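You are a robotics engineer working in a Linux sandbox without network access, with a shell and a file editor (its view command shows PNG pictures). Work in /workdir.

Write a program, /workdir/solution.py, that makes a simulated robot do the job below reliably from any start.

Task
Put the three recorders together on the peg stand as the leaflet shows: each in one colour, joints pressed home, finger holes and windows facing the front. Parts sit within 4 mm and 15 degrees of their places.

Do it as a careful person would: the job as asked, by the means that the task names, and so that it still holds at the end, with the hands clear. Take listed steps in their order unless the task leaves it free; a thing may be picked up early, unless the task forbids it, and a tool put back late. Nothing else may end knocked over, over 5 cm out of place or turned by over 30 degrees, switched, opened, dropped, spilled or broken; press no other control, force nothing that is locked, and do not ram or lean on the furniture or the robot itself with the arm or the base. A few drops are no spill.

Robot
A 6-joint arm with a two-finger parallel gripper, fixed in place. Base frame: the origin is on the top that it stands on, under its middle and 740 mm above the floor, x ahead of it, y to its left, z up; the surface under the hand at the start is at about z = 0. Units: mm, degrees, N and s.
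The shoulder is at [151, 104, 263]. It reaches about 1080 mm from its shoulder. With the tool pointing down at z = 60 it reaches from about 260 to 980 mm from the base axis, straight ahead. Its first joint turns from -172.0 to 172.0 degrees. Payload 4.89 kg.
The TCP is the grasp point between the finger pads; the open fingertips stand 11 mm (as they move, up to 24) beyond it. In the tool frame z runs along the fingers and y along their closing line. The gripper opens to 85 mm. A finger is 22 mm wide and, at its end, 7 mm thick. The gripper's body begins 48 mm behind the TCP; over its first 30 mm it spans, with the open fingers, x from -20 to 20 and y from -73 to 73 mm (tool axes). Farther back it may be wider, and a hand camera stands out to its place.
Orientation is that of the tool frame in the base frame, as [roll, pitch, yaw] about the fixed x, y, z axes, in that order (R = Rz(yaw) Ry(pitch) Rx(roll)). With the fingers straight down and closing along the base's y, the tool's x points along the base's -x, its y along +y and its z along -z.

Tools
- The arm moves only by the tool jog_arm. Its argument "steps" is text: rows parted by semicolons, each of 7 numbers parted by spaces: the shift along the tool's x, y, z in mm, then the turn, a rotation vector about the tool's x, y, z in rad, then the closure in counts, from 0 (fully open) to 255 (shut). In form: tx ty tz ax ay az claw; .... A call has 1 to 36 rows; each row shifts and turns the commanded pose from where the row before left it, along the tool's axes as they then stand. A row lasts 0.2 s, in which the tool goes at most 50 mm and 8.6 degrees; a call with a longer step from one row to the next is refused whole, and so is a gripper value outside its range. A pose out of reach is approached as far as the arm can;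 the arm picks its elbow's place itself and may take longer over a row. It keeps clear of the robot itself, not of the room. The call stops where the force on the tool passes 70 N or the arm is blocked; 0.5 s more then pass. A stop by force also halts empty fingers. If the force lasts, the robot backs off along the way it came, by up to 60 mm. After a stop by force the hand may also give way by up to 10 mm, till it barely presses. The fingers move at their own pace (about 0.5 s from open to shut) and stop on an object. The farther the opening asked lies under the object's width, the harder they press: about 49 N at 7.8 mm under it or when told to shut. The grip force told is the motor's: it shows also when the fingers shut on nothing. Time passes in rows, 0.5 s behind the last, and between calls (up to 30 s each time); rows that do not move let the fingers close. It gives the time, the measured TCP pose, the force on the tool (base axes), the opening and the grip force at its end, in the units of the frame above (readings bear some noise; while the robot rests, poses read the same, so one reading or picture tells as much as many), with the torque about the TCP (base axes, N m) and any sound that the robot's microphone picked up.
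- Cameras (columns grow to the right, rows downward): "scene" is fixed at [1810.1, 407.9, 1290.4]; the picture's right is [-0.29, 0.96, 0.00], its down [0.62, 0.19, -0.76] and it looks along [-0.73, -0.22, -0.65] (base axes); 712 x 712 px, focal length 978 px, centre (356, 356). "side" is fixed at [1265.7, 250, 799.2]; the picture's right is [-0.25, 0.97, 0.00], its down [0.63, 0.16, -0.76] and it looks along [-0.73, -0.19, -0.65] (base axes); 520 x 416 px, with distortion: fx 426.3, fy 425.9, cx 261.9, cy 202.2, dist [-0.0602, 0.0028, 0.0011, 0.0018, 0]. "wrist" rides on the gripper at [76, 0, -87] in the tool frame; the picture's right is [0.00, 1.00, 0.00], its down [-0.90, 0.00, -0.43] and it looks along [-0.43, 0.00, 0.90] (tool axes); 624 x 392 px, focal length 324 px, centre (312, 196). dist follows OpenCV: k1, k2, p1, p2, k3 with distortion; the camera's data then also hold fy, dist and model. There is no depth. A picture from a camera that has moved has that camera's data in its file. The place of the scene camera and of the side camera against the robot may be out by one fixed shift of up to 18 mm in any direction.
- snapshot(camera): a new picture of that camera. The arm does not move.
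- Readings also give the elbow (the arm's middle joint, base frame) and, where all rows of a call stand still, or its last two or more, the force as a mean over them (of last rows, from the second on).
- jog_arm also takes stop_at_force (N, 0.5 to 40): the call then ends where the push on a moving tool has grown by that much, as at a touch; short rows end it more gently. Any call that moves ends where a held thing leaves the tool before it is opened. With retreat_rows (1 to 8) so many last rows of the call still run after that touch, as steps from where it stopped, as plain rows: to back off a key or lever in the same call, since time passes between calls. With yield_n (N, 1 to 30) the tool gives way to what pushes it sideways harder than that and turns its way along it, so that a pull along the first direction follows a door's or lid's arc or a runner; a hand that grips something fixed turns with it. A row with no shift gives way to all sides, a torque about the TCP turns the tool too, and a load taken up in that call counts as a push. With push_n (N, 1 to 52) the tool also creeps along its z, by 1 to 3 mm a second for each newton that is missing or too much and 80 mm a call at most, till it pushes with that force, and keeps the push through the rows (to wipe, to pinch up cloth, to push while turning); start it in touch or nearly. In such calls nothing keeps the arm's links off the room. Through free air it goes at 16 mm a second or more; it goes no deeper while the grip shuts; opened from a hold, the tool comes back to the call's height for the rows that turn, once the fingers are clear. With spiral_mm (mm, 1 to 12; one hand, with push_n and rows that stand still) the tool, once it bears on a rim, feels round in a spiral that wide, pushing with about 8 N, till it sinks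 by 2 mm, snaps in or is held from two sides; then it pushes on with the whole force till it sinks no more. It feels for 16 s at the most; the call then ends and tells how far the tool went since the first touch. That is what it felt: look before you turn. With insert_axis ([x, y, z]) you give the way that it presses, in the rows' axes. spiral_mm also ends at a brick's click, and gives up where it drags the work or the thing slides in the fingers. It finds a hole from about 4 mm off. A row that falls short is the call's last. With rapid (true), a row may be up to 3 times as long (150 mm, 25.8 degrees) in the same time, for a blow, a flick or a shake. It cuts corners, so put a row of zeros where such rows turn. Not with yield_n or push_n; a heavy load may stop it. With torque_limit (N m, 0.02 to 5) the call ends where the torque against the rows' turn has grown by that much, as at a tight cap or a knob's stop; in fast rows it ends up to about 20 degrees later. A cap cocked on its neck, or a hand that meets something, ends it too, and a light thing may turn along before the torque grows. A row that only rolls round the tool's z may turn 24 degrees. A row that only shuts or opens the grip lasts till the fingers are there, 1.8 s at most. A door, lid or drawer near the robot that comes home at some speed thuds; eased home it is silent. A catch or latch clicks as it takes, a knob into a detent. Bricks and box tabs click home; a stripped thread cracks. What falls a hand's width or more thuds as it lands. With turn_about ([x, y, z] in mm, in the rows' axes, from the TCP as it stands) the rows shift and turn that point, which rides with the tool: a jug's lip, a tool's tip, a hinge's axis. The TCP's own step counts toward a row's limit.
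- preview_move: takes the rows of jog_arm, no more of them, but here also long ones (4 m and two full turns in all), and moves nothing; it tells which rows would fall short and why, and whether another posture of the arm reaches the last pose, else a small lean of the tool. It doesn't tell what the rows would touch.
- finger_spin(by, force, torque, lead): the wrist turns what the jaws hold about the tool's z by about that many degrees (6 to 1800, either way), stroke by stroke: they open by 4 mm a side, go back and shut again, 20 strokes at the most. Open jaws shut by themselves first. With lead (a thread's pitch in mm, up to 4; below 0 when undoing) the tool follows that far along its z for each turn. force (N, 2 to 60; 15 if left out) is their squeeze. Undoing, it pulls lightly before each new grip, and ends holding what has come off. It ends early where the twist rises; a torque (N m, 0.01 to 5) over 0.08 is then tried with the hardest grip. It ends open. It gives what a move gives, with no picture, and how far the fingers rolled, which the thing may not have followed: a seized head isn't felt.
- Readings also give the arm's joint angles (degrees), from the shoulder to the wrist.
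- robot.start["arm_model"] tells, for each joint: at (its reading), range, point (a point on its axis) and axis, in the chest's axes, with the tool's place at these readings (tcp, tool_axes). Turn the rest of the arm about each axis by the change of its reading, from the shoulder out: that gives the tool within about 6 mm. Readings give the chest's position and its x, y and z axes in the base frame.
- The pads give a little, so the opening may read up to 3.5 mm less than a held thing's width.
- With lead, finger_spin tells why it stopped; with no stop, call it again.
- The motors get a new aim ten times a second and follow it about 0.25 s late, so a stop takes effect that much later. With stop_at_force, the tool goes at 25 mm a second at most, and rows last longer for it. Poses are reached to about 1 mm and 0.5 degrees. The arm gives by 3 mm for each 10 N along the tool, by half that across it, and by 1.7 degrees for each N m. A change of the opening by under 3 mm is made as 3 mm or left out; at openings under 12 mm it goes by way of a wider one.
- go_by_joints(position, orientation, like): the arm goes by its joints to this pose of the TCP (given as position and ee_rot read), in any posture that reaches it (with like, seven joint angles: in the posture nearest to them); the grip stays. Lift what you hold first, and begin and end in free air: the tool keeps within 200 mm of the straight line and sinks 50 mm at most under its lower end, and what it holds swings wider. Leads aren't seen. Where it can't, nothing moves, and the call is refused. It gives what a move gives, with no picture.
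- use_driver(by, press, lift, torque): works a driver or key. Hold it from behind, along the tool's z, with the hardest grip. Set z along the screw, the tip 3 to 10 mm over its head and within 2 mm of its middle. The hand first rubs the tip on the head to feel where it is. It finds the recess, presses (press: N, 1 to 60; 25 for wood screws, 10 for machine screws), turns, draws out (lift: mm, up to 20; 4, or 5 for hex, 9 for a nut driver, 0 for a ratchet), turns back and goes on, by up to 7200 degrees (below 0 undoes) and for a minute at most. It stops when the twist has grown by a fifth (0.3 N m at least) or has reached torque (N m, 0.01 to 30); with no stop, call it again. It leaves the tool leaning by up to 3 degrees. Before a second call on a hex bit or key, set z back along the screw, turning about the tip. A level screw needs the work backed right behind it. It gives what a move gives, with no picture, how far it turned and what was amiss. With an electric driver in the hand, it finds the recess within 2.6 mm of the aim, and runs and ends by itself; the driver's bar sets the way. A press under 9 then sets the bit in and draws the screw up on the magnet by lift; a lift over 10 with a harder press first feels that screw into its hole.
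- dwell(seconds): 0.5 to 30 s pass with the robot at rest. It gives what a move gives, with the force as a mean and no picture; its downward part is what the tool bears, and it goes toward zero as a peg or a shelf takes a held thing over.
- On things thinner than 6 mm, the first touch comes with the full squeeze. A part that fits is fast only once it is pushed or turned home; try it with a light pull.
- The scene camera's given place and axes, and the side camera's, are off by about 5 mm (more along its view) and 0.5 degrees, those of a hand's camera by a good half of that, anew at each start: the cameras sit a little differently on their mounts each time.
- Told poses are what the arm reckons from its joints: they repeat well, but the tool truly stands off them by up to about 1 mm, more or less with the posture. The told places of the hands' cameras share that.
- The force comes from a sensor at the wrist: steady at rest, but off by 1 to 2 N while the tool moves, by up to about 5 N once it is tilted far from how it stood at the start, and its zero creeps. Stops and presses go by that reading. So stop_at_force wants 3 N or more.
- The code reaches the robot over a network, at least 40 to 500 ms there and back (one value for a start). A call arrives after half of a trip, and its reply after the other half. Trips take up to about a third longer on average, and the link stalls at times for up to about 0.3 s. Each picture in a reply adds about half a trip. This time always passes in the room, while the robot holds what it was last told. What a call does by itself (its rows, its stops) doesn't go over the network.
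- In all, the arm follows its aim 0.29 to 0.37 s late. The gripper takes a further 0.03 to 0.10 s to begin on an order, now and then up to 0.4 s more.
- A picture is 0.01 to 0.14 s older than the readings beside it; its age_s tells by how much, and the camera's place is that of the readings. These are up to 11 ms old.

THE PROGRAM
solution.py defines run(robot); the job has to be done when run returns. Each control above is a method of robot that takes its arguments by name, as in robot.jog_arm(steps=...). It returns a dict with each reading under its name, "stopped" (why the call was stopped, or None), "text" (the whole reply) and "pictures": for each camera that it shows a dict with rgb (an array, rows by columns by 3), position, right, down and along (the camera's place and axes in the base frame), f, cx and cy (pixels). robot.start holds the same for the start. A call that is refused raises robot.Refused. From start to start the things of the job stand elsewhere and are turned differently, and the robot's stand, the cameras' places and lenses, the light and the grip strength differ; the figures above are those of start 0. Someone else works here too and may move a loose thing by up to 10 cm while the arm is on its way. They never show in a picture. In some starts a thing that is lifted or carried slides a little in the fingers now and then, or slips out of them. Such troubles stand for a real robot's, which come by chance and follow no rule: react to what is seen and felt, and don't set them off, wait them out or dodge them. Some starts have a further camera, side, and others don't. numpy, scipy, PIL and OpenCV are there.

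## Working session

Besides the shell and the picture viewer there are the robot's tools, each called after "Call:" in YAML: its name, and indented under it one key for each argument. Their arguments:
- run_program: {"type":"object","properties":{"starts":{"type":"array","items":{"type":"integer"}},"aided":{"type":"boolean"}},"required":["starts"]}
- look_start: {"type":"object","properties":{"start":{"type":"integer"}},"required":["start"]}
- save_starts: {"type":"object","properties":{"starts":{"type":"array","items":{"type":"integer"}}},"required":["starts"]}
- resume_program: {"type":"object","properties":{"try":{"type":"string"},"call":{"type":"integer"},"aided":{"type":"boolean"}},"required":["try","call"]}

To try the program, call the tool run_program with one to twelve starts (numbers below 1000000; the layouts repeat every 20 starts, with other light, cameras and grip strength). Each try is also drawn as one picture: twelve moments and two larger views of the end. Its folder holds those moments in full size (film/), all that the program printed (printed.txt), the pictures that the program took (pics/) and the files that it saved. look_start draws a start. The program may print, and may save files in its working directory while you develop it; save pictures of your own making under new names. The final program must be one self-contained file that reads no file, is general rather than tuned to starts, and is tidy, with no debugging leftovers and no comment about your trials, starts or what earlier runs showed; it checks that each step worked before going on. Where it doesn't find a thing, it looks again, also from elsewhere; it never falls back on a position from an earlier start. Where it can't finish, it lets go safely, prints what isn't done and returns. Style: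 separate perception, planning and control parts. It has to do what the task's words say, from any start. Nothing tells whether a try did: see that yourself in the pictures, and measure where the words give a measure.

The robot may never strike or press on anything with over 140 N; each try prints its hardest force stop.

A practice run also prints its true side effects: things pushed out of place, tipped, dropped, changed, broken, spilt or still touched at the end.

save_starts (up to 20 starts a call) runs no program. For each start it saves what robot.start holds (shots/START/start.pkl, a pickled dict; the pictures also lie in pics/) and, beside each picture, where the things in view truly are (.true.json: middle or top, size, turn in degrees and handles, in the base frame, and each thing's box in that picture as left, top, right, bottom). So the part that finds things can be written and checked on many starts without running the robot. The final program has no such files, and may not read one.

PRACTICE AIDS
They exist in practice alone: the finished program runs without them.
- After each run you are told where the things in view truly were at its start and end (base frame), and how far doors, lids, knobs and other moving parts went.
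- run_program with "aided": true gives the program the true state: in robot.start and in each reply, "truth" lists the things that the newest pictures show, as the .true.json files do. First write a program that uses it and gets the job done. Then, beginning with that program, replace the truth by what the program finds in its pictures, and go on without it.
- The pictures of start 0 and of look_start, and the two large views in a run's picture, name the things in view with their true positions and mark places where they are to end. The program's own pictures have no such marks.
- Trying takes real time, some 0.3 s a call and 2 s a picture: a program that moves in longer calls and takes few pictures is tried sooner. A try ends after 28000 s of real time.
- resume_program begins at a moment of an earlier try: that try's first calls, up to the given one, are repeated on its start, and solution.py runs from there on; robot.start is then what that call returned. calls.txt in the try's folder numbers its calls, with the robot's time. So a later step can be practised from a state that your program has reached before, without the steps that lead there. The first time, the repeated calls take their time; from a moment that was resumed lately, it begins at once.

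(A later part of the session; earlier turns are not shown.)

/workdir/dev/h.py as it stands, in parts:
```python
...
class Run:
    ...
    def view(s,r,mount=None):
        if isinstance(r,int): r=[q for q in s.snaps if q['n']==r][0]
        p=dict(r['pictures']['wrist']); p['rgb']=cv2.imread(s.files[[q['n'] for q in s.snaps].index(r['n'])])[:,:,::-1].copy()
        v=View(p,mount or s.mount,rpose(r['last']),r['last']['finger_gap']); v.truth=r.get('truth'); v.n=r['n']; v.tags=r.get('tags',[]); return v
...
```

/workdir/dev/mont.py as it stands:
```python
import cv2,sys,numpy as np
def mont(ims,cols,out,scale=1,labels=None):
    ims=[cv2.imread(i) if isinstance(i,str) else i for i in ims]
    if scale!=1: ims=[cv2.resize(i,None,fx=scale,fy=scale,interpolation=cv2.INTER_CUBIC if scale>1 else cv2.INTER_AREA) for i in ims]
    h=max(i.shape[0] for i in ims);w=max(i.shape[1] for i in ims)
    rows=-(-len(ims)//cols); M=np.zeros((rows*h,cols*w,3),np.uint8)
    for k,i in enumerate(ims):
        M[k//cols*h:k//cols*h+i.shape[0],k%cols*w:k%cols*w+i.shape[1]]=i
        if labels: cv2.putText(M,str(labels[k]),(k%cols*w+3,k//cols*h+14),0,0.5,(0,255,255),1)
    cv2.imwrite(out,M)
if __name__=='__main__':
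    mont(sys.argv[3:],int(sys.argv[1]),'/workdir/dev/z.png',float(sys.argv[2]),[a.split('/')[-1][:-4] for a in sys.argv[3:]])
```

```bash
cd /workdir && ls runs | tail -20; ls runs/035*; head -c 3500 runs/035*/log.txt; cat dev/x_log.py; cat dev/h.py
```

```text
032_start1011
033_start1012
033_start1013
033_start1014
033_start1015
033_start1016
033_start1017
033_start1018
033_start1019
033_start250148
033_start611193
033_start73522
033_start948307
034_start901
034_start903
034_start904
034_start907
034_start910
034_start912
035_start1012
calls.txt
film
film.png
log.pkl
log.txt
pics
printed.txt
solution.py
[17 t1970] cards [] 1.6s
[40 t2036] STAND [625.1  87.5   0. ] yaw-88 tilt0.0
[50 t2060] boards ['[ 405.6 -148.7   -0.4] yaw66 tilt0.1', '[804.7 303.3  -0. ] yaw45 tilt0.1'] 0.2s
[50 t2060] cards ['[128.5 454.5  76.1] yaw135 tilt0.1', '[575.6 289.1   0.3] yaw-51 tilt0.6'] 2.8s
[71 t2126] boards ['[ 405.4 -150.2   -0.4] yaw66 tilt0.1', '[804.7 303.3  -0. ] yaw45 tilt0.1'] 0.1s
[71 t2126] boards ['[804.1 303.7  -0.3] yaw46 tilt0.1', '[ 405.4 -150.2   -0.4] yaw66 tilt0.1'] 0.2s
[71 t2126] joints 0.9s 
    blue head joint [618.5 310.8  15.7] yaw129 tilt90.5 front=False ERR[-0.3  3.3  0.1] y-91 T90 
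    missing 0
[71 t2126] harder blue head joint False 6.7s
[81 t2159] boards ['[804.9 304.6   0.1] yaw46 tilt0.2', '[ 405.4 -150.2   -0.4] yaw66 tilt0.1'] 0.1s
[81 t2159] joints 0.6s 
    blue head joint [620.7 308.4  15.1] yaw130 tilt90.4 front=False ERR[ 2.2  0.7 -0.4] y-90 T90 
    missing 0
[81 t2159] righting blue head joint None 3.4s
[81 t2159] SHOVE blue head joint [-175.3  -49.8   14.6] ('[507.9 206.   29.6] yaw71 tilt168.0', (array([24.2, 20.9,  0. ]), array([15.2, 13.1,  0. ]))) 7.8s
[84 t2183] lying blue head joint [620.8 308.4  15. ] yaw130 tilt90.2 s0.99 ERR[ 2.3  0.7 -0.2] y-90 T90
[85 t2185]    shut None F [-0.4  0.4  0. ] gap0.0 [ 0.3 -1.3 -0.7]  
[90 t2195]    feel [ -0.  -0. -45.] 6.0 5.0 False F [-0.9  0.3  0.4] gap0.0 [ 0.5  0.3 -0.5]  
[91 t2197]    feel [24.2 20.9  0. ] 6.0 False F [-1.3 -0.1  0.4] gap0.0 [-0.  -0.  -0.8]  
[92 t2199]    feel [15.2 13.1  0. ] 6.0 False F [-1.2  0.1 -0.2] gap0.0 [ 0.6 -0.3 -0.8]  
[104 t2230] boards ['[804.6 304.2   0.1] yaw46 tilt0.2', '[ 405.4 -150.2   -0.4] yaw66 tilt0.1'] 0.1s
[104 t2230] joints 0.6s 
    blue head joint [654.9 338.4  14.5] yaw131 tilt90.1 front=False ERR[ 1.8  0.1 -0.6] y-90 T90 
    missing 0
[104 t2230] righting blue head joint None 3.0s
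[104 t2230] SHOVE blue head joint [-203.1  -13.8   14.4] ('[683.8 354.4  29.9] yaw-169 tilt144.0', (array([-15. , -13.2,   0. ]), array([-24. , -21.1,   0. ]))) 6.7s
[106 t2249] lying blue head joint [654.8 338.2  14. ] yaw133 tilt89.5 s0.95 ERR[ 1.8 -0.1 -0.5] y-88 T90
[107 t2251]    shut None F [-0.8  0.1 -0.6] gap0.0 [ 0.1 -0.2 -0.4]  
[108 t2254] EVENT stopped in row 5: the arm was blocked (upper arm on something outside); the commanded pose is now the measured one None [679.4, 356.0, 105.0] 0.0
[108 t2254] RECOVER <run_path>.Setback: the arm was stopped (stopped in row 5: the arm was blocked (upper arm on something outside); the commanded pose is now the measured one)
[121 t2283] boards ['[804.8 304.2   0.1] yaw46 tilt0.2', '[ 405.4 -150.2   -0.4] yaw66 tilt0.1'] 0.1s
[121 t2283] joints 0.5s 
    blue head joint [655.1 337.8  14.2] yaw131 tilt89.9 front=False ERR[ 1.8 -0.2 -0.7] y-90 T90 
    missing 0
[121 t2283] righting blue head joint None 3.5s
[121 t2283] SHOVE blue head joint [-202.8  -13.9   14.3] ('[670.2 351.   29.5] yaw-49 tilt168.0', (array([-15.1, -13.1,   0. ]), array([ -9.3, -30.6,   0. ]))) 7.7s
[123 t2298] lying blue head joint [654.7 338.1  15.5] yaw130 tilt90.3 s0.97 ERR[ 1.6 -0.1  0.2] y-91 T90
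[124 t2301]    shut None F [-0.7  0.1  1. ] gap0.0 [0.3 0.1 0.3]  
[127 t2306]    feel [ -0.  -0. -45.] 6.0 5.0 False F [ 0.5 -0.7  3.7] gap0.0 [ 0.6 -0.2  1.2]  
[128 t2308]    feel [-15.1 -13.1   0. ] 6.0 False F [0.1 0.5 0.8] gap0.0 [ 0.2  0.2 -0.7]  
[129 t2311]    feel [ -9.3 -30.6   0. ] 6.0 False F [-0.5  0.8  0.6] gap0.0 [ 0.4  0.5 -0.3]  
[141 t2338] boards ['[804.7 304.1  -0. ] yaw46 tilt0.2', '[ 405.4 -150.2   -

# ---- dev logging ----
import pickle, time, traceback
_run = run
def run(robot):
    f = open('log.txt', 'w'); log = []; st = {'r': robot.start, 'n': 0, 'truth': []}
    np.set_printoptions(precision=1, suppress=True, linewidth=220)
    def say(*a): print(f"[{st['n']} t{st['r']['t']:.0f}]", *a, file=f); f.flush()
    def strip(r):
        r = dict(r); r['pictures'] = {k: {a: b for a, b in v.items() if a != 'rgb'} for k, v in (r.get('pictures') or {}).items()}; return r
    class R:
        start = robot.start; Refused = robot.Refused
        def __getattr__(s, name):
            def call(**k):
                st['n'] += 1
                try: r = getattr(robot, name)(**k)
                except robot.Refused as x: st['n'] -= 1; say('EVENT REFUSED', x); raise
                e = strip(r); e.update(n=st['n'], call=name, args=k)
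                if name == 'snapshot': e['last'] = strip(st['r']); st['truth'] = r.get('truth') or []
                else: st['r'] = r
                if r.get('stopped') and not k.get('stop_at_force') or r.get('heard') not in (None, '', 'snap') or 'left' in str(r.get('stopped')): say('EVENT', r.get('stopped'), r.get('heard'), r['position'], r['finger_gap'])
                log.append(e); return r
            return call
    def ps(p): return 'None' if p is None else f"{p[:3,3]} yaw{heading(p[:3,0]):.0f} tilt{angle_between(p[:3,2],UP):.1f}"
    def terr(part, pose):
        c = [t for t in st['truth'] or [] if part.shape.name + ' joint' in t['name']]
        if not c or pose is None: return ''
        m = apply(pose, part.shape.length / 2 * UP); t = min(c, key=lambda t: np.linalg.norm(m - t['centre']))
        return f"ERR{m - t['centre']} y{wrap(heading(pose[:3,0]) - t['yaw'] + 90):.0f} T{t['tilt']}"
    def wrap_(cls, name, after=None, before=None):
        old = getattr(cls, name)
        def new(self, *a, **k):
            b = before(self, *a, **k) if before else None
            t0 = time.process_time(); r = old(self, *a, **k)
            if after: after(self, r, b, time.process_time() - t0, *a, **k)
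            return r
        setattr(cls, name, new)
    global fit_outline
    _fo = fit_outline
    def fit_outline(*a, **k):
        r = _fo(*a, **k); st['score'] = r[1]; st['scores'] = st.get('scores', [])[-200:] + [r[1]]; return r
    def tag(**k): log[-1].setdefault('tags', []).append(k)
    def hs(h): 
        t = invert(h.offset); return f"tcp{t[:3,3]} az{heading(t[:3,1]) + 90:.0f} lean{math.degrees(math.asin(max(-1, min(1, -t[2,0])))):.0f}"
    wrap_(Scene, 'find_boards', lambda s, r, b, dt, *a: say('boards', [ps(p) for p in s.boards], f'{dt:.1f}s'))
    wrap_(Scene, 'find_joints', lambda s, r, b, dt, *a: (st.update(quiet=0), say('joints', f'{dt:.1f}s', *[f"\n    {p} {ps(p.pose)} front={p.front_known} {terr(p, p.pose)}" for p in b if p.pose is not None], '\n    missing', len(s.missing()))),
          lambda s, *a: (st.update(quiet=1), tag(kind='find', centre=a[0], views=len(s.views), boards=list(s.boards), parts=[(p.pose, p.mounted) for p in s.parts]), s.missing())[2])
    wrap_(Scene, 'sight', lambda s, r, b, dt, part, view: st.get('quiet') or (tag(kind='sight', part=s.parts.index(part), guess=b, pose=r, parts=[p.pose for p in s.parts]), say('sight', part, ps(r), f"s{st['score']:.2f}", part.front_known, terr(part, r))), lambda s, part, view: part.pose.copy())
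    wrap_(Scene, 'sight_held', lambda s, r, b, dt, hold, view: (tag(kind='held', part=s.parts.index(hold.part), guess=b, offset=hold.offset, parts=[p.pose for p in s.parts]), say('held', hold.part, r, f"s{np.array(st['scores'][:2] + [max(st['scores'])]) * 10} dots{view.dots}", (hold.offset - b)[:3, 3], b[:3, :3] @ turn_between(b, hold.offset), terr(hold.part, view.tool @ b), '->', terr(hold.part, view.tool @ hold.offset))), lambda s, hold, view: st.update(scores=[]) or hold.offset.copy())
    wrap_(Scene, 'sight_mounted', lambda s, r, b, dt, part, view: (tag(kind='mounted', part=s.parts.index(part), parts=[p.pose for p in s.parts]), say('mounted', part, r[0], 'turn', r[1] and round(r[1], 1), f"s{st['score']:.2f}", terr(part, s.seat(part)))))
    wrap_(StandTracker, 'update', lambda s, r, b, dt, v: len(s.stays) > b and say('STAND', ps(s.pose)), lambda s, v: len(s.stays))
    wrap_(Planner, 'upright_grasp', lambda s, r, b, dt, part, goal: say('grasp', part, r and hs(r), f'{dt:.1f}s'))
    wrap_(Planner, 'righting_grasp', lambda s, r, b, dt, part: say('righting', part, r and hs(r), f'{dt:.1f}s'))
    wrap_(Planner, 'shove', lambda s, r, b, dt, part: say('SHOVE', part, apply(invert(s.scene.stand.pose), part.middle), r and (ps(r[0]), r[1]), f'{dt:.1f}s'))
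    wrap_(Planner, 'gets_harder', lambda s, r, b, dt, part: say('harder', part, r, f'{dt:.1f}s'))
    wrap_(Scene, 'find_cards', lambda s, r, b, dt, c: say('cards', [ps(c.pose) for c in s.cards], f'{dt:.1f}s'))
    wrap_(Planner, 'card_grasp', lambda s, r, b, dt, c, sh: say('pinch', ps(c.pose), sh, ps(r), r is not None and s.kinematics.joints(r), f'{dt:.1f}s'))
    wrap_(Scene, 'sight_lying', lambda s, r, b, dt, part, view: (tag(kind='lying', part=s.parts.index(part), guess=b, pose=r, parts=[p.pose for p in s.parts]), say('lying', part, ps(r), f"s{st['score']:.2f}", terr(part, r))), lambda s, part, view: part.pose.copy())
    wrap_(Planner, '_place', lambda s, r, b, dt, *a: say('parking', ps(r), f'{dt:.1f}s'))
    def feel(name):
        def after(s, r, b, dt, *a, **k):
            j = st['job']; h = j.hold
            say('  ', name, *[np.array(x) for x in a], r, 'F', np.array(s.reading['force']), f"gap{s.gap}", f"short{j.shortfall():.1f}" if h else s.pose[:3, 3] - s.aim[:3, 3], s.reading.get('heard') or '', s.reading['text'][-300:] if name == 'feel_for_hole' else '')
        return after
    for n in ('feel', 'bear_down', 'shut'): wrap_(Arm, n, feel(n))
    wrap_(MouthSearch, 'miss', lambda s, r, b, dt, *a: say('MISS', *a, 'next', s.best()))
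    wrap_(Job, '__init__', lambda s, *a: st.update(job=s))
    wrap_(Job, 'recover', None, lambda s: say('RECOVER', traceback.format_exc().strip().split('\n')[-1] if 'Setback' in traceback.format_exc().strip().split('\n')[-1] else traceback.format_exc()))
    try: _run(R())
    except Exception: say('CRASH', traceback.format_exc())
    say('END', [str(p) for p in st['job'].scene.parts if not p.mounted], st['job'].scene.camera.error)
    pickle.dump([strip(robot.start)] + log, open('log.pkl', 'wb')); f.close()
import sys,glob,pickle,time; sys.path.insert(0,'/workdir/dev')
from mont import mont
for f in sorted(glob.glob('/workdir/dev/src/*.py')): exec(compile(open(f).read(),f,'exec'))
def rpose(r): return make_pose(r['position'],Rotation.from_euler('xyz',r['ee_rot'],degrees=True).as_matrix())
def load(run):
    L=pickle.load(open(f'/workdir/runs/{run}/log.pkl','rb')); m=Mount(); V=[]; T={}
    for r in L:
        for t in r.get('truth',[]): T[(t['name'],tuple(np.round(np.array(t['centre'])/3)))]=t
        if 'last' in r and 'wrist' in r['pictures']:
            v=View(r['pictures']['wrist'],m,rpose(r['last']),r['last']['finger_gap']); v.truth=r.get('truth'); v.tag=r.get('tag'); v.t=r['last']['t']; V.append(v)
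    return V,m,list(T.values())
def tparts(T):
    out=[]
    for t in T:
        for s in SHAPES:
            if s.name+' joint' in t['name']:
                out.append((s,make_pose(np.array(t['centre'])-s.length/2*UP,rotation((t['yaw']-90)*UP)) if t['tilt']<10 else None,t))
    return out
SURV=[f'006_start{s}' for s in (1,2,3,4,5,7,8,9,10,11)]
def calib(V,m):
    tr=StandTracker(m); n=[tr.update(v) for v in V]; return tr,n
def draw(v,items,scale=3,crop=None,pad=14):
    im=cv2.resize(v.rgb[:,:,::-1],None,fx=scale,fy=scale,interpolation=cv2.INTER_CUBIC); al=[]
    for rings,pose in items:
        p,n=outline(rings,pose,v,150); px=v.project(apply(pose,p)); al.append(px)
        for q in px: cv2.circle(im,tuple(np.round(((q+.5)*scale-.5)*4).astype(int).tolist()),3,(0,255,0),-1,shift=2)
    if crop:
        a=np.vstack(al[:1])
        if len(a)<10: return None
        c=(a.min(0)+a.max(0))/2; r=np.ptp(a,axis=0).max()/2+pad
        im=cv2.resize(cv2.getRectSubPix(im,(int(2*r*scale),)*2,tuple(((c+.5)*scale).tolist())),(crop,crop),interpolation=cv2.INTER_AREA)
    return im
def tcolour(s,p,V): return max(COLOURS,key=lambda c:sum(sample(v.tint[c],v.project(apply(p,s.spine(10)))).sum()*(0.5 if c=='ivory' else 1) for v in V))
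def wballs(s,p):
    return s.balls(p)
np.set_printoptions(precision=2,suppress=True,linewidth=220)
def report(S,T):
    o=[]
    for p in S.parts:
        tag=p.colour[0]+p.shape.name[0]
        if p.pose is None: o.append(tag+' MISSING'); continue
        c=[t for s,_,t in tparts(T) if s is p.shape]
        t=min(c,key=lambda t:np.linalg.norm(p.middle-t['centre'])); d=np.linalg.norm(p.middle-t['centre'])
        o.append(f"{tag}{'' if p.upright else 'L'} {d:.1f}"+(' WRONG' if d>8 else '')+(f" y{wrap(heading(p.pose[:3,0])-t['yaw']+90):.0f}{'' if p.front_known else '?'}" if p.upright and (p.front_known or p.shape is HEAD) else ''))
    for b in S.boards:
        c=[t for t in T if 'board' in t['name']]
        if c:
            t=min(c,key=lambda t:np.linalg.norm(b[:2,3]-t['centre'][:2])); o.append(f"B {np.linalg.norm(b[:2,3]-t['centre'][:2]):.1f}/{wrap(2*(heading(b[:3,0])-t['yaw']))/2:.1f}")
    t=[t for t in T if t['name']=='leaflet']
    if 0:
        p=make_pose([*t[-1]['centre'][:2],0],rotation((t[-1]['yaw']-90)*UP))@make_pose([96.5,0,0]); o.append('L %.0f/%.0f'%separation(p,S.leaflet))
    return '|'.join(o)
def hmap(S):
    sp=S.space; solid=~(sp.free|sp.free[0])
    im=cv2.applyColorMap((solid.sum(0)*14).astype(np.uint8),cv2.COLORMAP_TURBO)
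    for p,_ in sp.bare_places(70): im[tuple(sp.grid.cells(p).round().astype(int))]=255
    for b in S.obstacles(): im[tuple(sp.grid.cells(b).round().astype(int))]=(255,0,255)
    return im
class Run:
    def __init__(s,name):
        s.name=name; s.dir=f'/workdir/runs/{name}'; s.L=pickle.load(open(s.dir+'/log.pkl','rb')); s.K=Kinematics(s.L[0])
        s.snaps=[r for r in s.L[1:] if r['call']=='snapshot']; s.files=sorted(glob.glob(s.dir+'/pics/*_wrist.png'),key=lambda f:int(f.split('/')[-1].split('_')[0]))[1:]
        s.mount=Mount(); e=open(s.dir+'/log.txt').read().strip().split('[')[-1].strip(']'); s.mount.set_error(np.array(e.split(),float))
    def view(s,r,mount=None):
        if isinstance(r,int): r=[q for q in s.snaps if q['n']==r][0]
        p=dict(r['pictures']['wrist']); p['rgb']=cv2.imread(s.files[[q['n'] for q in s.snaps].index(r['n'])])[:,:,::-1].copy()
        v=View(p,mount or s.mount,rpose(r['last']),r['last']['finger_gap']); v.truth=r.get('truth'); v.n=r['n']; v.tags=r.get('tags',[]); return v
    def tagged(s,kind): return [(r['n'],t) for r in s.L[1:] for t in r.get('tags',[]) if t['kind']==kind]
    def truth(s,upto=10**9,since=0):
        T={}
        for r in s.L:
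            if since<=r.get('n',0)<=upto:
                for t in r.get('truth') or []: T[(t['name'],tuple(np.round(np.array(t['centre'])/3)))]=t
        return list(T.values())
    def scene(s,tag):
        S=Scene(); S.mount=s.mount
        for p,q in zip(S.parts,tag['parts']): p.pose=q[0] if isinstance(q,tuple) else q
        S.boards=list(tag.get('boards') or s.tagged('find')[1][1]['boards']); return S
def saved_scene(s):
    lf,st,b,P,sp,start,T=pickle.load(open(f'/workdir/dev/sc_{s}.pkl','rb')); S=Scene(); S.cards=[] if lf is None else [Card(lf)]; S.stand.pose=st; S.boards=b
    for p,q in zip(S.parts,P): p.pose=q
    S.space=FreeSpace.__new__(FreeSpace); S.space.__dict__.update(sp); S.space.grid=Grid(st[:3,3],750.,10.)
    return S,Planner(Kinematics(start),S),T
import re,os
def full_runs(since='011'):
    """latest logged run with a survey for each start number"""
    out={}
    for d in sorted(glob.glob('/workdir/runs/*/log.pkl')):
        name=d.split('/')[-2]
        if name<since or not os.path.exists(d[:-3]+'txt'): continue
        tx=open(d[:-3]+'txt').read()
        if '] boards' in tx and '] joints' in tx and 'END' in tx: out[int(name.split('start')[1])]=name
    return [out[k] for k in sorted(out,key=lambda k:(k%20,k))]
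def board_calls(R): return [int(x) for x in re.findall(r'^\[(\d+) t\d+\] boards',open(R.dir+'/log.txt').read(),re.M)]
def tboards(R,n):
    out=[]
    for t in R.truth(n):
        if 'drying board' in t['name'] and all(np.linalg.norm(p[:2,3]-t['centre'][:2])>50 for p in out): out.append(make_pose([*t['centre'][:2],0],rotation(t['yaw']*UP)))
    return out
Mount=Camera
Scene.mount=property(lambda s:s.camera,lambda s,v:setattr(s,'camera',v))
def rebuilt(name,n):
    """scene + planner of a logged run right after the find at call n (free space from the survey)"""
    R=Run(name); F=R.tagged('find'); tx=open(R.dir+'/log.txt').read(); S=Scene()
    V=[R.view(r,S.camera) for r in R.snaps if r['n']<=F[0][0]][-15:]
    for v in V: S.take_in(v)
    S.boards=list(F[0][1]['boards']); t0=[t for k,t in R.tagged('sight') if k>F[0][0]][0]
    for p,q in zip(S.parts,t0['parts']): p.pose=q
    S.space=FreeSpace(S.stand.pose[:3,3],V[:5])
    for v in V: S.carve(v)
    c=[l for k,l in re.findall(r'^\[(\d+) t\d+\] cards (.*)',tx,re.M) if int(k)<=n][-1]
    S.cards=[Card(make_pose(np.array(a.split(),float),rotation(float(y)*UP))) for a,y in re.findall(r"'\[(.*?)\] yaw(-?\d+)",c)]
    a,y=[(a,y) for k,a,y in re.findall(r'^\[(\d+) t\d+\] STAND \[(.*?)\] yaw(-?\d+)',tx,re.M) if int(k)<=n][-1]
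    t=[t for k,t in F if k==n][0]; S.boards=list(t['boards']); S.views=[]
    for r in [r for r in R.snaps if r['n']<=n][-t['views']:]: S.take_in(R.view(r,S.camera))
    if np.linalg.norm(S.stand.pose[:3,3]-np.array(a.split(),float))>5: S.stand.pose=make_pose(np.array(a.split(),float),rotation(float(y)*UP))
    for p,(q,m) in zip(S.parts,t['parts']): p.pose,p.mounted=q,m
    M=S.missing(); S.find_joints(t['centre'])
    return S,Planner(R.K,S),M,R
```

```bash
cd /workdir && export OMP_NUM_THREADS=1 OPENBLAS_NUM_THREADS=1 && ls runs/035_start1012/pics | head -30; cat dev/mont.py; cat > dev/a.py <<'E'
from h import *
R=Run('035_start1012')
print(R.L[0]['joint angles'])
sn=[r for r in R.snaps if r['n']<=17]
print(len(R.files),len(R.snaps),R.files[:3])
ims=[R.view(r).rgb[:,:,::-1] for r in sn]
while len(ims)%3: ims.append(ims[0]*0)
cv2.imwrite('/workdir/dev/o.png',np.vstack([np.hstack(ims[i:i+3]) for i in range(0,len(ims),3)]))
E
cd dev && python a.py; grep -h "cards" ../runs/034_start903/log.txt | head; for r in ../runs/03[014]_start*; do echo $r $(grep -m1 "cards" $r/log.txt | cut -c1-130); done
```

```text
1006_wrist.json
1006_wrist.png
1008_wrist.json
1008_wrist.png
1010_wrist.json
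1010_wrist.png
1012_wrist.json
1012_wrist.png
1014_wrist.json
1014_wrist.png
1017_wrist.json
1017_wrist.png
1028_wrist.json
1028_wrist.png
1030_wrist.json
1030_wrist.png
1032_wrist.json
1032_wrist.png
1034_wrist.json
1034_wrist.png
1036_wrist.json
1036_wrist.png
1039_wrist.json
1039_wrist.png
1041_wrist.json
1041_wrist.png
1046_wrist.json
1046_wrist.png
1048_wrist.json
1048_wrist.png
import cv2,sys,numpy as np
def mont(ims,cols,out,scale=1,labels=None):
    ims=[cv2.imread(i) if isinstance(i,str) else i for i in ims]
    if scale!=1: ims=[cv2.resize(i,None,fx=scale,fy=scale,interpolation=cv2.INTER_CUBIC if scale>1 else cv2.INTER_AREA) for i in ims]
    h=max(i.shape[0] for i in ims);w=max(i.shape[1] for i in ims)
    rows=-(-len(ims)//cols); M=np.zeros((rows*h,cols*w,3),np.uint8)
    for k,i in enumerate(ims):
        M[k//cols*h:k//cols*h+i.shape[0],k%cols*w:k%cols*w+i.shape[1]]=i
        if labels: cv2.putText(M,str(labels[k]),(k%cols*w+3,k//cols*h+14),0,0.5,(0,255,255),1)
    cv2.imwrite(out,M)
if __name__=='__main__':
    mont(sys.argv[3:],int(sys.argv[1]),'/workdir/dev/z.png',float(sys.argv[2]),[a.split('/')[-1][:-4] for a in sys.argv[3:]])
[28.5, 0.3, 0.0, 61.7, 65.7, 82.5, 147.0]
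87 88 ['/workdir/runs/035_start1012/pics/877_wrist.png', '/workdir/runs/035_start1012/pics/879_wrist.png', '/workdir/runs/035_start1012/pics/881_wrist.png']
[16 t27] cards [] 1.5s
[36 t78] cards [] 2.2s
    if wall == 'card': F = min((c for c in S.cards if c.pose[2, 3] < 20), key=lambda c: separation(c.pose, S.stand.pose)[0]).pose @ make_pose([.58 * r, _rng.uniform(-140, 140), 0]); F = spun(make_pose([*F[:2, 3], 0]), heading(F[:3, 0]))
../runs/030_start408 [16 t29] cards ['[376.7 275.8 0.3] yaw-48 tilt0.1', '[-59.4 475.4 75.9] yaw135 tilt0.6'] 2.9s
../runs/030_start413 [16 t32] cards ['[124.4 454.5 76.2] yaw135 tilt0.5', '[425.5 141.5 0.4] yaw-46 tilt0.1'] 2.5s
../runs/030_start516 [16 t29] cards ['[ 247.4 -463.7 0.4] yaw-3 tilt0.1', '[-183.5 -440.6 76.6] yaw-180 tilt0.2'] 2.7s
../runs/030_start801 [16 t29] cards ['[ 239.2 -377.8 0.3] yaw-1 tilt0.3', '[-235.8 -489.8 76.1] yaw180 tilt0.4'] 2.4s
../runs/030_start804 [16 t29] cards ['[-133.6 -492.4 76.5] yaw-180 tilt0.3', '[ 295.9 -499.3 0.5] yaw0 tilt0.2'] 2.6s
../runs/030_start805 [16 t27] cards ['[429. 223.1 0.3] yaw-51 tilt0.7'] 2.3s
../runs/030_start810 [16 t30] cards ['[ 281.6 -387.5 0.3] yaw3 tilt0.6'] 3.0s
../runs/030_start812 [16 t32] cards ['[574.2 289.3 0.3] yaw-51 tilt0.1', '[124.6 454.3 76.3] yaw135 tilt0.1'] 1.9s
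../runs/031_start413 [16 t32] cards ['[124.5 454.3 76.4] yaw135 tilt0.5', '[425.6 141.4 0.4] yaw-46 tilt0.0'] 2.7s
../runs/031_start415 [16 t29] cards ['[ 239. -449. 0.4] yaw4 tilt0.6'] 2.5s
../runs/031_start437 [16 t29] cards ['[468.5 274.7 0.5] yaw-42 tilt0.4', '[ 85.7 489.5 76.2] yaw135 tilt0.5'] 2.9s
../runs/031_start452 [16 t29] cards ['[124.6 454.4 76.3] yaw135 tilt0.1', '[574.6 291.3 0.3] yaw-50 tilt0.1'] 2.2s
../runs/031_start462 [16 t30] cards ['[ 234.8 -364.7 0.1] yaw-1 tilt0.3'] 3.0s
../runs/031_start801 [16 t29] cards ['[ 238.9 -377.8 0.5] yaw-1 tilt0.3', '[-236.3 -488.7 76. ] yaw180 tilt0.5'] 2.5s
../runs/031_start803 [16 t31] cards ['[469.7 341.6 0.3] yaw-38 tilt0.3', '[ 60.5 523.8 75.9] yaw135 tilt1.4'] 2.8s
../runs/031_start809 [16 t32] cards ['[355.2 213.5 0.4] yaw-54 tilt0.5', '[-14.2 453.8 76.1] yaw135 tilt0.5'] 2.8s
../runs/034_start901 [16 t30] cards ['[ 241.1 -376.6 0.3] yaw-1 tilt0.3'] 2.0s
../runs/034_start903 [16 t27] cards [] 1.5s
../runs/034_start904 [16 t29] cards ['[ 296.8 -498.1 0.1] yaw0 tilt0.1', '[-132.6 -491.2 76.2] yaw-180 tilt0.2'] 1.6s
../runs/034_start907 [16 t30] cards ['[125.4 453.9 76. ] yaw135 tilt0.1', '[542.9 253.4 0.2] yaw-42 tilt0.0'] 1.4s
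../runs/034_start910 [16 t31] cards ['[ 279.1 -389. 0.8] yaw2 tilt0.3', '[-136. -490.6 76.2] yaw180 tilt0.5'] 1.8s
../runs/034_start912 [16 t30] cards ['[124.4 456.7 76.5] yaw135 tilt0.2', '[575.1 292.2 0.5] yaw-51 tilt0.2'] 1.6s
```

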